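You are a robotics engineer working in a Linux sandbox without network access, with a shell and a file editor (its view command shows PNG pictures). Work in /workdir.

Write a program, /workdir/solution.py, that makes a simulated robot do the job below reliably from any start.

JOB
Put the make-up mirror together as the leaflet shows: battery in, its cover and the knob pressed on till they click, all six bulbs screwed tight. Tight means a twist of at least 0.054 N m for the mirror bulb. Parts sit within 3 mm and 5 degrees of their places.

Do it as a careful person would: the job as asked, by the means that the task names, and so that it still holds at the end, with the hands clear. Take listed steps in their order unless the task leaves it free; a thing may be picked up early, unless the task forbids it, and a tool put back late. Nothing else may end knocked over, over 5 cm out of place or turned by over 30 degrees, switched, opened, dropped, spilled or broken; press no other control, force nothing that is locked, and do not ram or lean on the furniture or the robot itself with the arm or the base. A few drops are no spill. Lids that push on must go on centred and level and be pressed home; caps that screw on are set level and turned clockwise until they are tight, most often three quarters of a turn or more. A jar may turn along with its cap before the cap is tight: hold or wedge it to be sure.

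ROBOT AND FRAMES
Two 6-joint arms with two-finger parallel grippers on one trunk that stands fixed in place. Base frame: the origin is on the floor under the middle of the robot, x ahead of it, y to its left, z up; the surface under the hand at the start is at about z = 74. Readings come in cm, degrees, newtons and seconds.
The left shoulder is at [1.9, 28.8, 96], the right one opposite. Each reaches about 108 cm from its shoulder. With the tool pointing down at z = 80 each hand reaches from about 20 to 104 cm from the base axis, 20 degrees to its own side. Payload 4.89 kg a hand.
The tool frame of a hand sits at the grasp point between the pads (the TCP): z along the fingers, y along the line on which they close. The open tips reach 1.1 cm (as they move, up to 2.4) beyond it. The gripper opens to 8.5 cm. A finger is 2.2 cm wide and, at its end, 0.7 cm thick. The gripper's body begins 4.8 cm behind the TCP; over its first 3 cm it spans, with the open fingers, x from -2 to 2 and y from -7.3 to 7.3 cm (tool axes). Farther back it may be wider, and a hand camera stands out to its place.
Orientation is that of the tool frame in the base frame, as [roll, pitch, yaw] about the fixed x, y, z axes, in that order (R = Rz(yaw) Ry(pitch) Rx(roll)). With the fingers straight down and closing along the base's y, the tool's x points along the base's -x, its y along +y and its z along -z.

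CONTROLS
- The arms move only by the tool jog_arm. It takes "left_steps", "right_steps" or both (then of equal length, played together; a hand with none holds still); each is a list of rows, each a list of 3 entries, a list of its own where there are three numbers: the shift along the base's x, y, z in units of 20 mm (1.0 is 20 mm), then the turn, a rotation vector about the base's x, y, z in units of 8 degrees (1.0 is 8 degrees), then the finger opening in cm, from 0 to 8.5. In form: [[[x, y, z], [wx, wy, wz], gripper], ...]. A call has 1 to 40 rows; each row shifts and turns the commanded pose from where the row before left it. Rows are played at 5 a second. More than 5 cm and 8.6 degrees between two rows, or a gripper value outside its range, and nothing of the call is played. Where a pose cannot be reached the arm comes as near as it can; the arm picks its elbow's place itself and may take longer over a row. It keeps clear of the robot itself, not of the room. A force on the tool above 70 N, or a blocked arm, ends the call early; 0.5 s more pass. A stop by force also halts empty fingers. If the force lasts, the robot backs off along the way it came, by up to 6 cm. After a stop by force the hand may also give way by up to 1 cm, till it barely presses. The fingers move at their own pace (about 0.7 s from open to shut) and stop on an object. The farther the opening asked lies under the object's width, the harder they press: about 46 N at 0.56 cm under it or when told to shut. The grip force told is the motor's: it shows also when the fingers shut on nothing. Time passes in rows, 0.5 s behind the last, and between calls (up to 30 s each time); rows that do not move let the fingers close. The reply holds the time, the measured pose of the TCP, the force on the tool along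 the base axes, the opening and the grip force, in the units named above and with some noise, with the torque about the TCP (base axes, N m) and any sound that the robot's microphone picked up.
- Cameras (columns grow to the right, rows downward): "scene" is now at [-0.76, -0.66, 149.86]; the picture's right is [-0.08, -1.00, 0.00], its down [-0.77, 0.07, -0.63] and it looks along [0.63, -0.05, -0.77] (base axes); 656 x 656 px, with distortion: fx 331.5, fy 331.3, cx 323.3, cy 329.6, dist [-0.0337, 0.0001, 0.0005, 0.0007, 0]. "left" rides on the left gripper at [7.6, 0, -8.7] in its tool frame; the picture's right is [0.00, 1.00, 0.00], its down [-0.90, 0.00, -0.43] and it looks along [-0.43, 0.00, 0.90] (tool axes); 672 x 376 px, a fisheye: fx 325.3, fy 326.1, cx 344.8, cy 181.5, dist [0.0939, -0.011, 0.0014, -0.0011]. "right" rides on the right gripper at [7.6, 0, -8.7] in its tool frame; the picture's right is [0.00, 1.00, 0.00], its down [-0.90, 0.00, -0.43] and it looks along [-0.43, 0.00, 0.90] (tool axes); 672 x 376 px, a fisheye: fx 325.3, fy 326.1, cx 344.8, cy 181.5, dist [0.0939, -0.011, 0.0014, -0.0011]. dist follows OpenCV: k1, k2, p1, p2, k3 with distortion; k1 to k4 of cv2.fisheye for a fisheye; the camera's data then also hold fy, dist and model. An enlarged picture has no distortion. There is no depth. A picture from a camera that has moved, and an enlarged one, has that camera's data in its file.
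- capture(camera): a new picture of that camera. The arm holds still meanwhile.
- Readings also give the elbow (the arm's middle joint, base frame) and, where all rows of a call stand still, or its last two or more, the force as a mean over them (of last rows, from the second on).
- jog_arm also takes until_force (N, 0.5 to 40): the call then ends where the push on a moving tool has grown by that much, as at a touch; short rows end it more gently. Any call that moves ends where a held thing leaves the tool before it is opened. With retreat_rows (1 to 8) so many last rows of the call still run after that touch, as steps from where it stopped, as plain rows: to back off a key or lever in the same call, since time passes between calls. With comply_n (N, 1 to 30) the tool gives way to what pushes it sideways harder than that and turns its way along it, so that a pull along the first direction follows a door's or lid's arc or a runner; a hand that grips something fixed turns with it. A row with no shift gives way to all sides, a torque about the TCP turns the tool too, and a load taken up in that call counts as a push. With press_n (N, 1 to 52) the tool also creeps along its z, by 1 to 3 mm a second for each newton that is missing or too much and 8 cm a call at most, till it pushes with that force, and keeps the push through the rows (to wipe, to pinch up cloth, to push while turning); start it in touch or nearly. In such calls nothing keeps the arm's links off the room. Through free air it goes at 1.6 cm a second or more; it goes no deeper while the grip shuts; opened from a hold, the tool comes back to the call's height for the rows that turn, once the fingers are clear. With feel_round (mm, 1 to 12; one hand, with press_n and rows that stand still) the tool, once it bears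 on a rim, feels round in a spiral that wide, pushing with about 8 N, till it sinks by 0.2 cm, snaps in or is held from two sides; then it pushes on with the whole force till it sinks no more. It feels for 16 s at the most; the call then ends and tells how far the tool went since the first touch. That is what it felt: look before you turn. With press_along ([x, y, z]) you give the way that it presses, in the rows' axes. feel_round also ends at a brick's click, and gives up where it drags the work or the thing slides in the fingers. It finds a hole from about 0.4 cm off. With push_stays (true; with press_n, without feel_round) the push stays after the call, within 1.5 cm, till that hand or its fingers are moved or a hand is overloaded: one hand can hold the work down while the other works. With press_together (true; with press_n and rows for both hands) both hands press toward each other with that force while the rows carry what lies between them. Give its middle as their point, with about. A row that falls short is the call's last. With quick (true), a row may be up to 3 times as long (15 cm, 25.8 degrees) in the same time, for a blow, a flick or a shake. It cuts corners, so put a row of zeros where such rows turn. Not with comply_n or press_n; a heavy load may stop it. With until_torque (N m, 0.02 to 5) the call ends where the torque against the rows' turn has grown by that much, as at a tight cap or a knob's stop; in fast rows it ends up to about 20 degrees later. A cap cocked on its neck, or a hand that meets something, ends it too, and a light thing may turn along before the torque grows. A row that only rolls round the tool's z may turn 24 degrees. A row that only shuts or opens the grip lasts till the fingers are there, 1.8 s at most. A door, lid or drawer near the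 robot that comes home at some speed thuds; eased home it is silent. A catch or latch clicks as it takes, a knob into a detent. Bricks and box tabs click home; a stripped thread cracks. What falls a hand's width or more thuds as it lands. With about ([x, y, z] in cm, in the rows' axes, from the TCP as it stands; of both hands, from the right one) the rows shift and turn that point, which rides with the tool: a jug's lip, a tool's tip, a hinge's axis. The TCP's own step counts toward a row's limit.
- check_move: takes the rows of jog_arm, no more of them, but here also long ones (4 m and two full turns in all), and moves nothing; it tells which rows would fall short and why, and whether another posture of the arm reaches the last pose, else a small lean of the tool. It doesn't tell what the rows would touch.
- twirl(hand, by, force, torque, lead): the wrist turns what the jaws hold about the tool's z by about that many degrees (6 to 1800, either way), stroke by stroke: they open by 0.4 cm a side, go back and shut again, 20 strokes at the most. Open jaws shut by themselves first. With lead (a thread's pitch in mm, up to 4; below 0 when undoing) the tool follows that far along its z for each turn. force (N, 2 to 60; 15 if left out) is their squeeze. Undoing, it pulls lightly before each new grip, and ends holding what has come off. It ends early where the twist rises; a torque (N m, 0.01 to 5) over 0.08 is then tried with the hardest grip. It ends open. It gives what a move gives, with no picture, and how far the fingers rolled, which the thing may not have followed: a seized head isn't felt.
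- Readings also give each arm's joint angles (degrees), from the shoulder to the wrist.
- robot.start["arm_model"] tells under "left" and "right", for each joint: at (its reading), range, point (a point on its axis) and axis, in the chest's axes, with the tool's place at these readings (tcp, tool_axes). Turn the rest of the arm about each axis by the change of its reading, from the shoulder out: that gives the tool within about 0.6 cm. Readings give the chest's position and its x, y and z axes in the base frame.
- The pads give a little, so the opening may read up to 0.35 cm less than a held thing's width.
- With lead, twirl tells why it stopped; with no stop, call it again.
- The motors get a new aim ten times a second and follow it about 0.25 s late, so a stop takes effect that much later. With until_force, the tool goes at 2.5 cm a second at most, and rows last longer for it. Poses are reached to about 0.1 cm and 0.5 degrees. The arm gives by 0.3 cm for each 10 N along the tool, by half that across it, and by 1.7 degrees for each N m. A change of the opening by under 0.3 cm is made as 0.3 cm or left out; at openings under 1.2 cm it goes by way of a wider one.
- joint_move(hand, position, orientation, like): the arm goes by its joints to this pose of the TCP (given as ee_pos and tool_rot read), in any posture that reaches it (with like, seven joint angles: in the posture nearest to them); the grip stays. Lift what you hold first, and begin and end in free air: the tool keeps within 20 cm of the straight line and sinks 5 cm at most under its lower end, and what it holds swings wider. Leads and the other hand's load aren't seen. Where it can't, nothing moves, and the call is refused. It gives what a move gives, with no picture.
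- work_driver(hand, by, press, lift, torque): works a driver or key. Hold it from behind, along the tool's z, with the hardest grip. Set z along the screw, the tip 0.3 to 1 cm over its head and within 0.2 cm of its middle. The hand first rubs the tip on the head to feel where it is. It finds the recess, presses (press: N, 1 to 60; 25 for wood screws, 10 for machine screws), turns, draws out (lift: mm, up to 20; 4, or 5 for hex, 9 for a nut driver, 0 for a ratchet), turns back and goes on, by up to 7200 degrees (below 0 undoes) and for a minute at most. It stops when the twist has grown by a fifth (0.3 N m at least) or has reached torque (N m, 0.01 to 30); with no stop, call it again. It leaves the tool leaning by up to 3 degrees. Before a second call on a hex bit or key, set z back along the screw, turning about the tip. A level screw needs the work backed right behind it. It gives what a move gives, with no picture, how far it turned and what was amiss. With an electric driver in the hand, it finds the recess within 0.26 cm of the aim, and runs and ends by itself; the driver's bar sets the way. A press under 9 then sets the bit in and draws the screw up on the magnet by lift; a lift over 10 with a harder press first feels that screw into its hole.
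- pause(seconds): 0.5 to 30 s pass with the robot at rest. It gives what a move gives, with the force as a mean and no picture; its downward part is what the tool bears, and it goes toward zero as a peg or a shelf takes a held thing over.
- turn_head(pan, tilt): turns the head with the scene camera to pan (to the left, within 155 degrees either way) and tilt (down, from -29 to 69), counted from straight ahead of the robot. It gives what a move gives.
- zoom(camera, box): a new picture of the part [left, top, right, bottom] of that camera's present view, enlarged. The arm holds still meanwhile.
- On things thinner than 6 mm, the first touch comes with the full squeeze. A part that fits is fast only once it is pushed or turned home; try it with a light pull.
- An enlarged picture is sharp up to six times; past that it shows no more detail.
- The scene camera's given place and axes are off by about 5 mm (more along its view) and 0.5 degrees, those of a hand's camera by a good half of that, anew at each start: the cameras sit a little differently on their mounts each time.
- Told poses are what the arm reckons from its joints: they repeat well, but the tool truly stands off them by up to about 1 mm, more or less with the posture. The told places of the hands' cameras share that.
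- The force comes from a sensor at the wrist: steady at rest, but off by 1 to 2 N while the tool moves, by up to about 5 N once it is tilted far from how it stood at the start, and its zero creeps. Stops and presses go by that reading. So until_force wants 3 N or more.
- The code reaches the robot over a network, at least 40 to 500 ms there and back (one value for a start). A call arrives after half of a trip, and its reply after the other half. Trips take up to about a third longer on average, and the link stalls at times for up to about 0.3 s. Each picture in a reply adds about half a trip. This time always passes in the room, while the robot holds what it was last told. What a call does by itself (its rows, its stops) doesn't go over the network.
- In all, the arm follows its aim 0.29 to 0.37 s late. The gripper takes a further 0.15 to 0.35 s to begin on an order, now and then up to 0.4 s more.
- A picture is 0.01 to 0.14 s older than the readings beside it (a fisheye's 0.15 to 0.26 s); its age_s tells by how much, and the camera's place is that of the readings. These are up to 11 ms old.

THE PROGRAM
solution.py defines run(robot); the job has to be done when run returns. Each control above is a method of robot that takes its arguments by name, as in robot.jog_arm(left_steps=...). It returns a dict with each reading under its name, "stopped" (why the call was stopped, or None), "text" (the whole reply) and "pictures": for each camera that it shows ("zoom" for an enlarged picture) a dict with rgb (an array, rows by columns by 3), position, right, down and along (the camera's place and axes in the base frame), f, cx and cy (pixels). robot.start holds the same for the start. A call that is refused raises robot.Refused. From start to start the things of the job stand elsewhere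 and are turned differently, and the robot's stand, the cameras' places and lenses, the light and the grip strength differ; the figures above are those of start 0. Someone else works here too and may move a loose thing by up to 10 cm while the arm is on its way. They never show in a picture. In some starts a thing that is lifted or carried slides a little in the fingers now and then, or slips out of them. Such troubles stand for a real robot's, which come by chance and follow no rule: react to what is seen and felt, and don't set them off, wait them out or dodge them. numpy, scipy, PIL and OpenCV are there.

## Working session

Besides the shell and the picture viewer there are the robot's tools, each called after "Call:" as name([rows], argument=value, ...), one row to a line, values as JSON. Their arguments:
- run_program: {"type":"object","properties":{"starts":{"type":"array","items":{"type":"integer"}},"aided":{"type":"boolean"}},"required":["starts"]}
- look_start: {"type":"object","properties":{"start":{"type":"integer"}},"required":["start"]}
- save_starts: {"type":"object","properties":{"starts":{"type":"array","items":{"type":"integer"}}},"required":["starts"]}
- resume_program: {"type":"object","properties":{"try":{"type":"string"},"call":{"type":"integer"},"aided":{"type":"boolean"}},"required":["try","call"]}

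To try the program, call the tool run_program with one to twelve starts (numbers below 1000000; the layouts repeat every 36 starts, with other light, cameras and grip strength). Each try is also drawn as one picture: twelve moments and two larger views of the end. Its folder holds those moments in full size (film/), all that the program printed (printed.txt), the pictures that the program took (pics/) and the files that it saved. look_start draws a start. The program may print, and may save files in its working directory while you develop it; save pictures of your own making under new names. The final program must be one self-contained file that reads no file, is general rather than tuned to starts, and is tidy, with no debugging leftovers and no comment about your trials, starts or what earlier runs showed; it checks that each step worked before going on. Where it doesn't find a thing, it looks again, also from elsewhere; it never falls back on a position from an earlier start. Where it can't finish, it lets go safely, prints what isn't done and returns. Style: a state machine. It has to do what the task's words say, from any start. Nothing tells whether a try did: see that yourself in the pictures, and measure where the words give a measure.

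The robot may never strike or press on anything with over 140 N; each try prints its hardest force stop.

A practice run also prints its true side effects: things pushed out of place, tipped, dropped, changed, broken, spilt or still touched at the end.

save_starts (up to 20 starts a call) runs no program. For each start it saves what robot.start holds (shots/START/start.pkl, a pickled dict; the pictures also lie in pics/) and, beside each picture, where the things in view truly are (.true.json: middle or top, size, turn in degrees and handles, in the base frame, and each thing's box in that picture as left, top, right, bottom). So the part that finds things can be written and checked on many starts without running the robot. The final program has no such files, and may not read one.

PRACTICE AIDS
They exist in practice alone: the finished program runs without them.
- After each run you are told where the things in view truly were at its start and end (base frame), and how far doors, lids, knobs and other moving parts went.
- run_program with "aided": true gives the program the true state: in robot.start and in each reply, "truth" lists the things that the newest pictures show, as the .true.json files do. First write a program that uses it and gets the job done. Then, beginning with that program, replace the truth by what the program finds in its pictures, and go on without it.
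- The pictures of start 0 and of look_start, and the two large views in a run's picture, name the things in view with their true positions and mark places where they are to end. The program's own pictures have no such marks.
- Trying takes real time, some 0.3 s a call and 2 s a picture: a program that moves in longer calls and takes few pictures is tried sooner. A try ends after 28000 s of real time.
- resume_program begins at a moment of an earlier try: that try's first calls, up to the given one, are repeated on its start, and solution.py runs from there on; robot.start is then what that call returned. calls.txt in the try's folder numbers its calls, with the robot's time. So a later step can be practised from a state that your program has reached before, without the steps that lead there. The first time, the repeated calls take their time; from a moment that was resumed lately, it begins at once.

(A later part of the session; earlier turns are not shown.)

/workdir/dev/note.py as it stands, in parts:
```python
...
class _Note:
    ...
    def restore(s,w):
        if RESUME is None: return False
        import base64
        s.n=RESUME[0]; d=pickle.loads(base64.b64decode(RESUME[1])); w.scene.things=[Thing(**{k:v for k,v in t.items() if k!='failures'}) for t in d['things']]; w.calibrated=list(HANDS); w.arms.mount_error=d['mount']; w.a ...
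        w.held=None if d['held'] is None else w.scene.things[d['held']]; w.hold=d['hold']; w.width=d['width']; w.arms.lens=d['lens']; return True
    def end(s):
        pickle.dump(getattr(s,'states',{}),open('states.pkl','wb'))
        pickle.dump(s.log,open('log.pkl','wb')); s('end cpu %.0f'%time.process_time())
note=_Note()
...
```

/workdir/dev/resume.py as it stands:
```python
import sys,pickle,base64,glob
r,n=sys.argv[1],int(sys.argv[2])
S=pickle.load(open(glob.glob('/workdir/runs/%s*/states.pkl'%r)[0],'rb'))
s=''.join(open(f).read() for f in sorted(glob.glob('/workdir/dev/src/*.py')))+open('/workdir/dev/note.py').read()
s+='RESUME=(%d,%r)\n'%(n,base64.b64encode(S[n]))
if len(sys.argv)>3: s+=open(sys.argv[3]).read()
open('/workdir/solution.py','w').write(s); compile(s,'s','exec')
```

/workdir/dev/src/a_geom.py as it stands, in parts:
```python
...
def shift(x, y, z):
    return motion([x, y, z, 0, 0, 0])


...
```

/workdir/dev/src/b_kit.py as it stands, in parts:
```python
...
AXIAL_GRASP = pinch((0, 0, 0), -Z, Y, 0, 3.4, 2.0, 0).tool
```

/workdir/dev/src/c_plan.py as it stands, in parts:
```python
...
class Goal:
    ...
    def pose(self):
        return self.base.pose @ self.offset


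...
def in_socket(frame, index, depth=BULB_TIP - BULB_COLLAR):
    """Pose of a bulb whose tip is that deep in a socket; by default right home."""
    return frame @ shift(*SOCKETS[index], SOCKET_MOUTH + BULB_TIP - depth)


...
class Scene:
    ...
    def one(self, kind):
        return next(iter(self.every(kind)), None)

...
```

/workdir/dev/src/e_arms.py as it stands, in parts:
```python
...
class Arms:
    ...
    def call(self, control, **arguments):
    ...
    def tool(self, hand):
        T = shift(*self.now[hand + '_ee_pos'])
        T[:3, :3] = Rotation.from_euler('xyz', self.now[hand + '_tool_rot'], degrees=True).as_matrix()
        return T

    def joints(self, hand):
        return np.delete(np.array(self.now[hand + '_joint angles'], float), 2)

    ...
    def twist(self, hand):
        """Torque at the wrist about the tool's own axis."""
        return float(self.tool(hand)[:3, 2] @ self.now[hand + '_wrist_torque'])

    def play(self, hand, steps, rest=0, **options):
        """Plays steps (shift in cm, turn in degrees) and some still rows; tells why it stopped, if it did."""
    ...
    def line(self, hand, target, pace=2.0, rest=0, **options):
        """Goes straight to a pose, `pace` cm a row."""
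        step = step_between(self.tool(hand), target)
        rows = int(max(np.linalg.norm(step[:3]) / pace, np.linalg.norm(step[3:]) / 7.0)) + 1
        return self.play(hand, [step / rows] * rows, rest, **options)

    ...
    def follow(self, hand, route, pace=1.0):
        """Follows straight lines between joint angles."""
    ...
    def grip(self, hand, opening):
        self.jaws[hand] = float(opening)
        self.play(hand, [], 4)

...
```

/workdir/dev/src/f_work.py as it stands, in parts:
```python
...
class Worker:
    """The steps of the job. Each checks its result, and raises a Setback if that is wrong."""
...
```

Call:
resume_program(try="014_start9", call=181, aided=true)

```text
start 9: the program ran to its end; ended at 705 s after 86 calls; force stops 0; side effects: none; picture: runs/015_start9/film.png
truly, at the start (base frame, cm): mirror battery middle [39.1, 19.9, 75.8], turned 152.0 degrees; mirror frame middle [50.0, 42.5, 78.7], turned -90.0 degrees; battery cover middle [69.1, -17.0, 75.7], turned -47.0 degrees; dimmer knob middle [45.4, -1.9, 75.6], turned -100.0 degrees; mirror bulb middle [46.1, 3.5, 76.5], turned -41.0 degrees; mirror bulb middle [49.9, -17.9, 75.7], turned 7.0 degrees; mirror bulb middle [56.4, -19.4, 75.7], turned 95.0 degrees; mirror bulb middle [64.3, 27.0, 76.5], turned -106.0 degrees; mirror bulb middle [74.9, -12.0, 75.7], turned 138.0 degrees; mirror bulb middle [36.7, -23.0, 75.7], turned 32.0 degrees; mirror foot middle [54.5, 18.0, 77.4], turned -90.0 degrees; mirror parts board middle [50.5, 19.0, 76.0], turned -90.0 degrees; mirror leaflet middle [79.5, 23.4, 87.3], turned -90.0 degrees
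truly, at the end (base frame, cm): mirror frame middle [57.4, 18.0, 91.4], turned -90.0 degrees; battery cover middle [51.6, 22.0, 77.7], turned -90.0 degrees; dimmer knob middle [51.6, 12.0, 77.5], turned -88.0 degrees; mirror bulb middle [54.3, 25.6, 87.1], turned -90.0 degrees; mirror bulb middle [50.0, -17.9, 75.7], turned 7.0 degrees; mirror bulb middle [56.4, -19.4, 75.7], turned 95.0 degrees; mirror bulb middle [64.3, 27.0, 76.5], turned -106.0 degrees; mirror bulb middle [74.9, -12.0, 75.7], turned 138.0 degrees; mirror bulb middle [54.3, 10.4, 102.7], turned 90.0 degrees; mirror foot middle [54.6, 18.0, 77.4], turned -90.0 degrees; mirror parts board middle [50.5, 19.0, 76.0], turned -90.0 degrees; mirror leaflet middle [79.5, 23.4, 87.3], turned -90.0 degrees
```

```bash
cd /workdir; cat runs/015_start9/notes.txt | cut -c1-330
```

```text
381 c181 screwing Stroke(hand='left', park=array([-20., -24.,  82.,  64.,  90., -20.]), sign=-1.0, start=np.float64(285.0), length=np.float64(330.0))
381 c181 lean 7.00
393 c185 again bulb 0.72 [-0.04 0.07 0.00 -0.03 -0.12 0.00] |bul err [-0.03 0.06 -0.02] tilt 0/0 #0
400 c188 gripped bulb 3.35 17.90 [-0.20 1.00 0.80]
402 c189 stroke -1.00 345.00 285.00
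412 c193 held bulb 0.63 0.61 [-0.02 -0.01 -0.07 1.07 0.46 -0.19] [0.19 -0.02 -0.31 1.50 -15.71 -0.13] |bul err [-0.06 -0.01 -0.03] tilt 89/88 |bul err [-0.30 -0.02 -0.03] tilt 89/96 #1
412 c193 socket 0 0.66 [0.01 0.06 -0.03 -0.01 -0.32 -0.02] |fra err [0.00 -0.03 -0.02] tilt 90/90 #2
412 c193  |fra err [0.00 -0.03 -0.02] tilt 90/90 #3
416 c195 hover [-4.60 2.25 1.08] 0.12 3.35 [] tip [-0.02 -0.01 0.67] |bul err [-0.02 -0.01 0.04] tilt 90/90 |fra err [0.00 -0.03 -0.02] tilt 90/90
418 c196 in [-4.89 1.41 1.37] 0.11 3.35 [] tip [-0.01 -0.00 0.03] |bul err [-0.08 -0.02 0.05] tilt 90/90 |fra err [0.00 -0.03 -0.02] tilt 90/90
420 c197 in [-4.74 1.60 1.20] 0.12 3.35 [] tip [0.02 0.02 -0.04] |bul err [-0.11 -0.05 0.07] tilt 90/90 |fra err [0.00 -0.03 -0.02] tilt 90/90
422 c198 in [-4.82 2.35 1.13] 0.11 3.35 [] tip [-0.03 0.01 -0.25] |bul err [-0.10 -0.00 -0.03] tilt 90/90 |fra err [0.00 -0.03 -0.02] tilt 90/90
424 c199 in [-5.44 3.55 1.49] 0.12 3.35 [] tip [0.00 0.01 -0.35] |bul err [0.00 -0.03 -0.03] tilt 90/90 |fra err [0.00 -0.03 -0.02] tilt 90/90
426 c200 in [-7.82 7.88 4.62] 0.10 3.35 [] tip [-0.02 0.02 -0.39] |bul err [-0.06 -0.01 -0.03] tilt 90/90 |fra err [0.00 -0.03 -0.02] tilt 90/90
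429 c201 turned [-6.99 6.35 3.75] 0.09 3.35 [] tip [-0.06 0.03 -0.56] |bul err [-0.09 0.02 -0.02] tilt 90/90 |fra err [0.00 -0.03 -0.02] tilt 90/90
432 c202 turned [-6.37 6.68 3.53] 0.07 3.35 [] tip [-0.04 0.04 -0.59] |bul err [-0.06 0.01 -0.00] tilt 90/90 |fra err [-0.10 -0.03 -0.02] tilt 90/90
434 c203 turned [-6.01 7.78 3.52] 0.07 3.35 [] tip [-0.09 -0.01 -0.60] |bul err [-0.05 -0.04 0.04] tilt 90/90 |fra err [-0.10 -0.13 -0.02] tilt 90/90
437 c204 turned [-5.68 7.29 3.74] 0.06 3.35 [] tip [-0.07 0.06 -0.68] |bul err [-0.07 -0.06 0.01] tilt 90/90 |fra err [-0.10 -0.13 -0.02] tilt 90/90
440 c205 turned [-5.60 6.72 4.30] 0.10 3.35 [] tip [-0.04 0.06 -0.72] |bul err [-0.03 -0.09 0.02] tilt 90/90 |fra err [-0.20 -0.13 -0.02] tilt 90/90
443 c206 turned [-7.48 6.51 4.28] 0.10 3.35 [] tip [-0.05 0.07 -0.80] |bul err [-0.05 -0.08 0.03] tilt 89/90 |fra err [-0.20 -0.13 -0.02] tilt 89/90
443 c207  #4
445 c208 open [-5.36 2.08 1.09] 0.12 4.91 [] tip [-0.04 0.08 -0.79] |bul err [0.04 0.11 0.04] tilt 90/90 |fra err [-0.10 0.07 -0.02] tilt 90/90
445 c209  #5
456 c213 socket 0 0.71 [-0.00 -0.11 -0.07 0.04 0.25 -0.05] |fra err [-0.08 -0.05 -0.11] tilt 90/90 #6
456 c213  |fra err [-0.08 -0.05 -0.11] tilt 90/90 #7
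472 c220 twirl 45 None [0.00 0.10 0.00 0.30 -0.10 -45.10] [] [-0.01 -0.02 -0.54] |bul err [-0.75 -0.14 -0.11] tilt 90/90 |fra err [-0.08 -0.05 -0.11] tilt 90/90
480 c221 twirl 90 None [-0.60 -0.40 0.20 0.00 0.80 -90.10] [] [-0.15 0.18 -0.59] |bul err [-0.85 -0.04 -0.11] tilt 90/90 |fra err [-0.08 -0.05 -0.11] tilt 90/90
498 c222 twirl 135 None [0.30 0.10 -0.30 -0.60 -0.40 -14.20] [] [-0.05 0.10 -0.69] |bul err [-0.95 -0.14 -0.11] tilt 90/90 |fra err [0.02 -0.15 -0.11] tilt 90/90
537 c223 twirl 360 the twist at the wrist rose to the torque asked for [0.30 -0.40 -0.60 -1.30 -0.70 76.10] [] [-0.10 0.15 -0.88] |bul err [-1.25 -0.14 -0.11] tilt 90/90 |fra err [-0.08 -0.15 -0.11] tilt 90/90
537 c224 clock: 537.1|left_ee_pos: [52.83, 25.56, 87.14]|left_tool_rot: [-91.2, -61.6, -88.5]|left_ft_force: [-0.7, 4.0, 2.3]|left_mean force: [-0.86, 4.26, 2.34]|left_wrist_torque: [0.09, 0.23, -0.42]|left_opening: 4.88|left_gripper_force: 0.0|left_joint angles: [7.9, 21.6, 0.0, 144.9, 76.0, -98.3, -28.3]|left_elbow: [21.41, 39
539 c225 screwing Stroke(hand='left', park=array([-20., -24.,  82.,  64.,  90., -20.]), sign=-1.0, start=np.float64(285.0), length=np.float64(330.0))
539 c225 lean 7.00
549 c228 again bulb 0.77 [0.04 -0.06 0.00 0.07 -0.02 0.00] |bul err [-0.04 0.07 -0.02] tilt 0/0 #9
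556 c231 gripped bulb 3.35 18.30 [0.70 0.60 0.70]
558 c232 stroke 1.00 0.00 315.00
564 c235 held bulb 0.59 0.30 [-0.17 0.05 -0.04 0.30 -0.03 -0.23] [-0.52 -0.00 1.09 -0.88 -9.38 -0.10] |bul err [-0.05 0.04 -0.15] tilt 90/90 |bul err [1.02 0.38 -0.67] tilt 90/81 #10
564 c235 socket 5 0.71 [-0.14 0.05 0.03 0.11 -0.11 -0.30] |fra err [-0.16 -0.08 -0.06] tilt 90/90 #11
564 c235  |fra err [-0.16 -0.08 -0.06] tilt 90/90 #12
569 c238 hover [-4.04 2.53 0.94] 0.06 3.35 [] tip [-0.04 -0.01 0.70] |bul err [-0.12 -0.04 -0.20] tilt 90/90 |fra err [-0.16 -0.08 -0.06] tilt 90/90
572 c239 in [-3.83 2.45 0.84] 0.06 3.35 [] tip [-0.01 -0.02 0.09] |bul err [-0.01 0.03 -0.21] tilt 90/90 |fra err [-0.16 -0.08 -0.06] tilt 90/90
574 c240 in [-3.99 2.30 0.74] 0.06 3.35 [] tip [0.02 -0.02 -0.06] |bul err [-0.06 0.00 -0.21] tilt 90/90 |fra err [-0.16 -0.08 -0.06] tilt 90/90
575 c241 in [-3.41 2.88 0.72] 0.07 3.35 [] tip [0.01 -0.01 -0.20] |bul err [-0.12 0.01 -0.20] tilt 90/90 |fra err [-0.16 -0.08 -0.06] tilt 90/90
577 c242 in [-3.64 2.63 0.84] 0.08 3.35 [] tip [0.04 0.00 -0.30] |bul err [-0.02 -0.03 -0.19] tilt 90/90 |fra err [-0.16 -0.08 -0.06] tilt 90/90
579 c243 in [-3.57 2.24 0.33] 0.07 3.35 [] tip [-0.02 -0.00 -0.53] |bul err [-0.09 0.03 -0.09] tilt 89/90 |fra err [-0.06 0.02 -0.06] tilt 90/90
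582 c244 turned [-4.68 2.73 1.07] 0.08 3.35 [] tip [0.03 -0.03 -0.53] |bul err [-0.09 0.09 -0.02] tilt 90/90 |fra err [-0.06 0.12 -0.06] tilt 90/90
585 c245 turned [-3.64 7.46 2.94] 0.11 3.35 [] tip [-0.04 0.11 -0.60] |bul err [-0.12 0.16 0.12] tilt 90/90 |fra err [-0.06 0.02 -0.06] tilt 90/90
585 c246  #13
587 c247 open [-4.52 2.52 1.61] 0.09 4.91 [] tip [-0.05 0.11 -0.58] |bul err [-0.24 0.07 0.02] tilt 90/90 |fra err [-0.16 0.02 -0.06] tilt 90/90
587 c248  #14
601 c253 socket 5 0.83 [0.15 -0.06 0.01 -0.04 0.20 1.00] |fra err [-0.18 -0.03 -0.06] tilt 90/89 #15
601 c253  |fra err [-0.18 -0.03 -0.06] tilt 90/89 #16
619 c261 twirl 45 None [0.10 0.30 -0.10 0.20 -0.50 -45.20] [] [-0.02 0.05 -0.50] |bul err [-0.67 -0.09 -0.07] tilt 90/89 |fra err [-0.08 -0.03 -0.06] tilt 90/89
627 c262 twirl 90 None [-0.10 0.00 0.10 0.40 0.10 -90.20] [] [-0.04 0.09 -0.58] |bul err [-0.77 -0.09 -0.07] tilt 90/89 |fra err [-0.08 -0.03 -0.06] tilt 90/89
645 c263 twirl 135 None [0.00 0.10 -0.20 -0.10 0.00 -13.90] [] [-0.02 0.08 -0.67] |bul err [-0.87 -0.09 -0.07] tilt 90/89 |fra err [-0.08 -0.03 -0.06] tilt 90/89
675 c264 twirl 360 None [-0.30 0.20 -0.50 -0.70 0.30 0.60] [] [0.03 0.08 -0.96] |bul err [-1.17 0.01 -0.07] tilt 90/89 |fra err [-0.18 -0.03 -0.06] tilt 90/89
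702 c265 twirl 360 the twist at the wrist rose to the torque asked for [-0.30 -0.20 0.40 0.80 0.70 46.80] [] [-0.07 0.13 -1.06] |bul err [-1.17 -0.19 -0.07] tilt 90/89 |fra err [-0.08 -0.13 -0.06] tilt 90/89
702 c266 clock: 702.4|left_ee_pos: [52.98, 10.27, 102.76]|left_tool_rot: [-89.7, -33.4, -89.8]|left_ft_force: [-0.7, 4.3, 2.5]|left_mean force: [-0.59, 4.17, 2.46]|left_wrist_torque: [0.09, 0.28, -0.48]|left_opening: 4.95|left_gripper_force: 0.1|left_joint angles: [34.5, 9.2, 0.0, 120.9, 40.5, -124.8, -56.8]|left_elbow: [11.22, 
704 c267 end cpu 5
```

```bash
cd /workdir; grep "c224" runs/015_start9/notes.txt | cut -c330-900; cat > dev/x1.py <<'E'
def run(robot):
    note.start(robot); w=Worker(robot); note.worker=w; note.restore(w); sc=w.scene; A=w.arms; h='left'
    def tw():
        v=[]
        for _ in range(4): A.play(h,[],2); v.append(A.twist(h))
        return np.mean(v)
    try:
        A.jaws[h]=4.9
        r=A.call('twirl',hand=h,by=90,force=10,torque=.075,lead=3); note(r['text'].split('\n')[-6:], [k for k in r if not k.startswith(('left','right'))], A.joints(h))
        note([t for t in note.last if 'bulb' in t['name']][:1])
        fr=sc.one('frame'); T=in_socket(fr.pose,0)@AXIAL_GRASP; ax=-fr.pose[:3,2]
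        base=tw(); note('base',base)
        A.grip(h,3.0); q0=A.joints(h)[5]
        for i in range(16):
            note('%.1f %.3f'%(A.joints(h)[5]-q0,tw()-base),A.sounds); A.play(h,(0,0,0,*ax*3))
            if A.sounds: break
        A.grip(h,4.9); A.line(h,A.tool(h)@shift(0,0,-12),1.5,1)
        for start,by in ((0,100),(0,120),(0,130),(0,180),(0,250),(120,150),(120,240),(-100,60),(-100,100),(150,100)):
            q=A.joints(h); A.follow(h,[q,np.r_[q[:5],start]]); t=A.now['clock']
            r=A.call('twirl',hand=h,by=by,force=10,torque=.075); note(start,by,'->',A.joints(h)[5],A.now['clock']-t,r['stopped'],[l for l in r['text'].split('\n') if 'roll' in l])
    except Setback as e: note('SETBACK',e)
    finally: note.end()
E
python dev/resume.py 015 224 dev/x1.py
```

```text
9.19, 135.49]|right_ee_pos: [37.28, -39.1, 132.59]|right_tool_rot: [-177.8, 5.5, -179.7]|right_ft_force: [-0.7, -0.3, -0.2]|right_mean force: [-0.63, -0.26, -0.13]|right_wrist_torque: [0.04, -0.11, 0.01]|right_opening: 4.91|right_gripper_force: 0.0|right_joint angles: [-19.9, -23.9, 0.0, 81.9, 63.9, 90.1, -20.1]|right_elbow: [-9.99, -35.5, 134.81]|chest position: [0.0, 0.01, 96.03]|chest axes: [[1.0, 0.0, 0.0], [0.0, 1.0, 0.0], [0.0, 0.0, 1.0]]|fingers rolled: 301.0|strokes: 4|stopped: the twist at the wrist rose to the torque asked for #8
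```

Call:
resume_program(try="015_start9", call=224, aided=true)

```text
start 9: the program ran to its end; ended at 720 s after 108 calls; force stops 0; side effects: none; picture: runs/016_start9/film.png
truly, at the start (base frame, cm): mirror battery middle [39.1, 19.9, 75.8], turned 152.0 degrees; mirror frame middle [50.0, 42.5, 78.7], turned -90.0 degrees; battery cover middle [69.1, -17.0, 75.7], turned -47.0 degrees; dimmer knob middle [45.4, -1.9, 75.6], turned -100.0 degrees; mirror bulb middle [46.1, 3.5, 76.5], turned -41.0 degrees; mirror bulb middle [49.9, -17.9, 75.7], turned 7.0 degrees; mirror bulb middle [56.4, -19.4, 75.7], turned 95.0 degrees; mirror bulb middle [64.3, 27.0, 76.5], turned -106.0 degrees; mirror bulb middle [74.9, -12.0, 75.7], turned 138.0 degrees; mirror bulb middle [36.7, -23.0, 75.7], turned 32.0 degrees; mirror foot middle [54.5, 18.0, 77.4], turned -90.0 degrees; mirror parts board middle [50.5, 19.0, 76.0], turned -90.0 degrees; mirror leaflet middle [79.5, 23.4, 87.3], turned -90.0 degrees
truly, at the end (base frame, cm): mirror frame middle [57.5, 17.9, 91.4], turned -90.0 degrees; battery cover middle [51.6, 21.9, 77.7], turned -90.0 degrees; dimmer knob middle [51.6, 11.9, 77.5], turned -88.0 degrees; mirror bulb middle [54.4, 25.5, 87.1], turned -90.0 degrees; mirror bulb middle [50.0, -17.9, 75.7], turned 7.0 degrees; mirror bulb middle [56.4, -19.4, 75.7], turned 95.0 degrees; mirror bulb middle [64.3, 27.0, 76.5], turned -106.0 degrees; mirror bulb middle [74.9, -12.0, 75.7], turned 138.0 degrees; mirror bulb middle [52.6, -12.6, 77.8], turned 177.0 degrees; mirror parts board middle [50.5, 19.0, 76.0], turned -90.0 degrees; mirror foot middle [54.6, 17.9, 77.4], turned -90.0 degrees; mirror leaflet middle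 [79.5, 23.4, 87.3], turned -90.0 degrees
```

```bash
cd /workdir; cat runs/016_start9/notes.txt | cut -c1-900
```

```text
550 c225 ['right_elbow: [-10.0, -35.49, 134.81]', 'chest position: [0.0, 0.01, 96.03]', 'chest axes: [[1.0, 0.0, 0.0], [0.0, 1.0, 0.0], [0.0, 0.0, 1.0]]', 'fingers rolled: 0.0', 'strokes: 2', 'stopped: the twist at the wrist rose to the torque asked for'] ['stopped', 'text', 'clock', 'chest position', 'chest axes', 'fingers rolled', 'strokes', 'truth', 'pictures'] [7.90 21.60 145.00 76.00 -98.40 -30.60]
550 c225 [{'name': 'mirror bulb', 'centre': [54.4, 25.6, 87.1], 'size': [3.4, 3.4, 5.5], 'yaw': -90.0, 'tilt': 90, 'foot_top_z': [84.7, 89.5]}]
554 c229 base 0.10
562 c234 0.0 -0.003 []
567 c239 -2.6 -0.111 []
573 c244 -5.8 -0.085 []
579 c249 -8.5 -0.258 []
585 c254 -11.5 -0.218 []
591 c259 -14.5 -0.145 []
596 c264 -17.4 -0.140 []
602 c269 -20.4 -0.254 []
608 c274 -23.3 -0.204 []
614 c279 -26.2 -0.338 []
620 c284 -29.3 -0.279 []
625 c289 -32.1 -0.300 []
631 c294 -35.5 -0.258 []
637 c299 -38.6 -0.102 []
643 c304 -41.7 -0.172 []
648 c309 -44.2 -0.165 []
661 c314 0 100 -> 0.00 2.90 the jaws are shut, and hold nothing ['fingers rolled: 0.0']
667 c316 0 120 -> 0.00 2.90 the jaws are shut, and hold nothing ['fingers rolled: 0.0']
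672 c318 0 130 -> 0.00 3.20 the jaws are shut, and hold nothing ['fingers rolled: 0.0']
676 c320 0 180 -> 0.00 2.90 the jaws are shut, and hold nothing ['fingers rolled: 0.0']
681 c322 0 250 -> 0.00 2.90 the jaws are shut, and hold nothing ['fingers rolled: 0.0']
689 c324 120 150 -> 119.90 2.90 the jaws are shut, and hold nothing ['fingers rolled: 0.0']
693 c326 120 240 -> 119.90 2.90 the jaws are shut, and hold nothing ['fingers rolled: 0.0']
704 c328 -100 60 -> -99.60 2.90 the jaws are shut, and hold nothing ['fingers rolled: 0.0']
709 c330 -100 100 -> -100.10 2.90 the jaws are shut, and hold nothing ['fingers rolled: 0.0']
720 c332 150 100 -> 150.10 2.90 the jaws are shut, and hold nothing ['fingers rolled: 0.0']
720 c332 end cpu 1
```

```bash
cd /workdir; ls; ls dev dev/src; wc dev/src/*; cat dev/build.sh
```

```text
__pycache__
dev
pics
runs
sheet0.png
sheet12.png
sheet18.png
sheet6.png
shots
solution.py
start0
t1.py
t2.py
t3.py
t4.py
v1.png
v2.png
dev:
base0.py
build.sh
cal.pkl
collect.py
e1.py
e2.py
e3.py
e4.py
kin0.py
lay.py
lib.py
note.py
pp.sh
rect.py
resume.py
sh.py
shapefit.py
sheet.py
show.py
src
src_v1
t_a.py
t_b.py
t_c.py
t_d.py
t_e.py
t_f.py
t_f1.py
t_f2.py
t_f3.py
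t_g.py
t_kin.py
t_p2.py
t_plan.py
t_v1.py
t_v2.py
t_v3.py
t_v4.py
t_v5.py
t_v6.py
t_v7.py
truthscene.py
x0.py
x1.py

dev/src:
a_geom.py
b_kit.py
c_plan.py
d_see.py
da_find.py
e_arms.py
f_work.py
g_job.py
  348  2026 15220 dev/src/a_geom.py
  129   959  6320 dev/src/b_kit.py
  245  1403 10955 dev/src/c_plan.py
  351  2194 18135 dev/src/d_see.py
  156  1088  8336 dev/src/da_find.py
  116   589  5635 dev/src/e_arms.py
  446  2609 24428 dev/src/f_work.py
    1     0     1 dev/src/g_job.py
 1792 10868 89030 total
#!/bin/bash
cd /workdir
if [ "$1" = final ]; then cat dev/src/*.py | grep -v '# DEV$' > solution.py; else cat dev/src/*.py dev/note.py > solution.py; fi
python -m py_compile solution.py && wc -l solution.py
```

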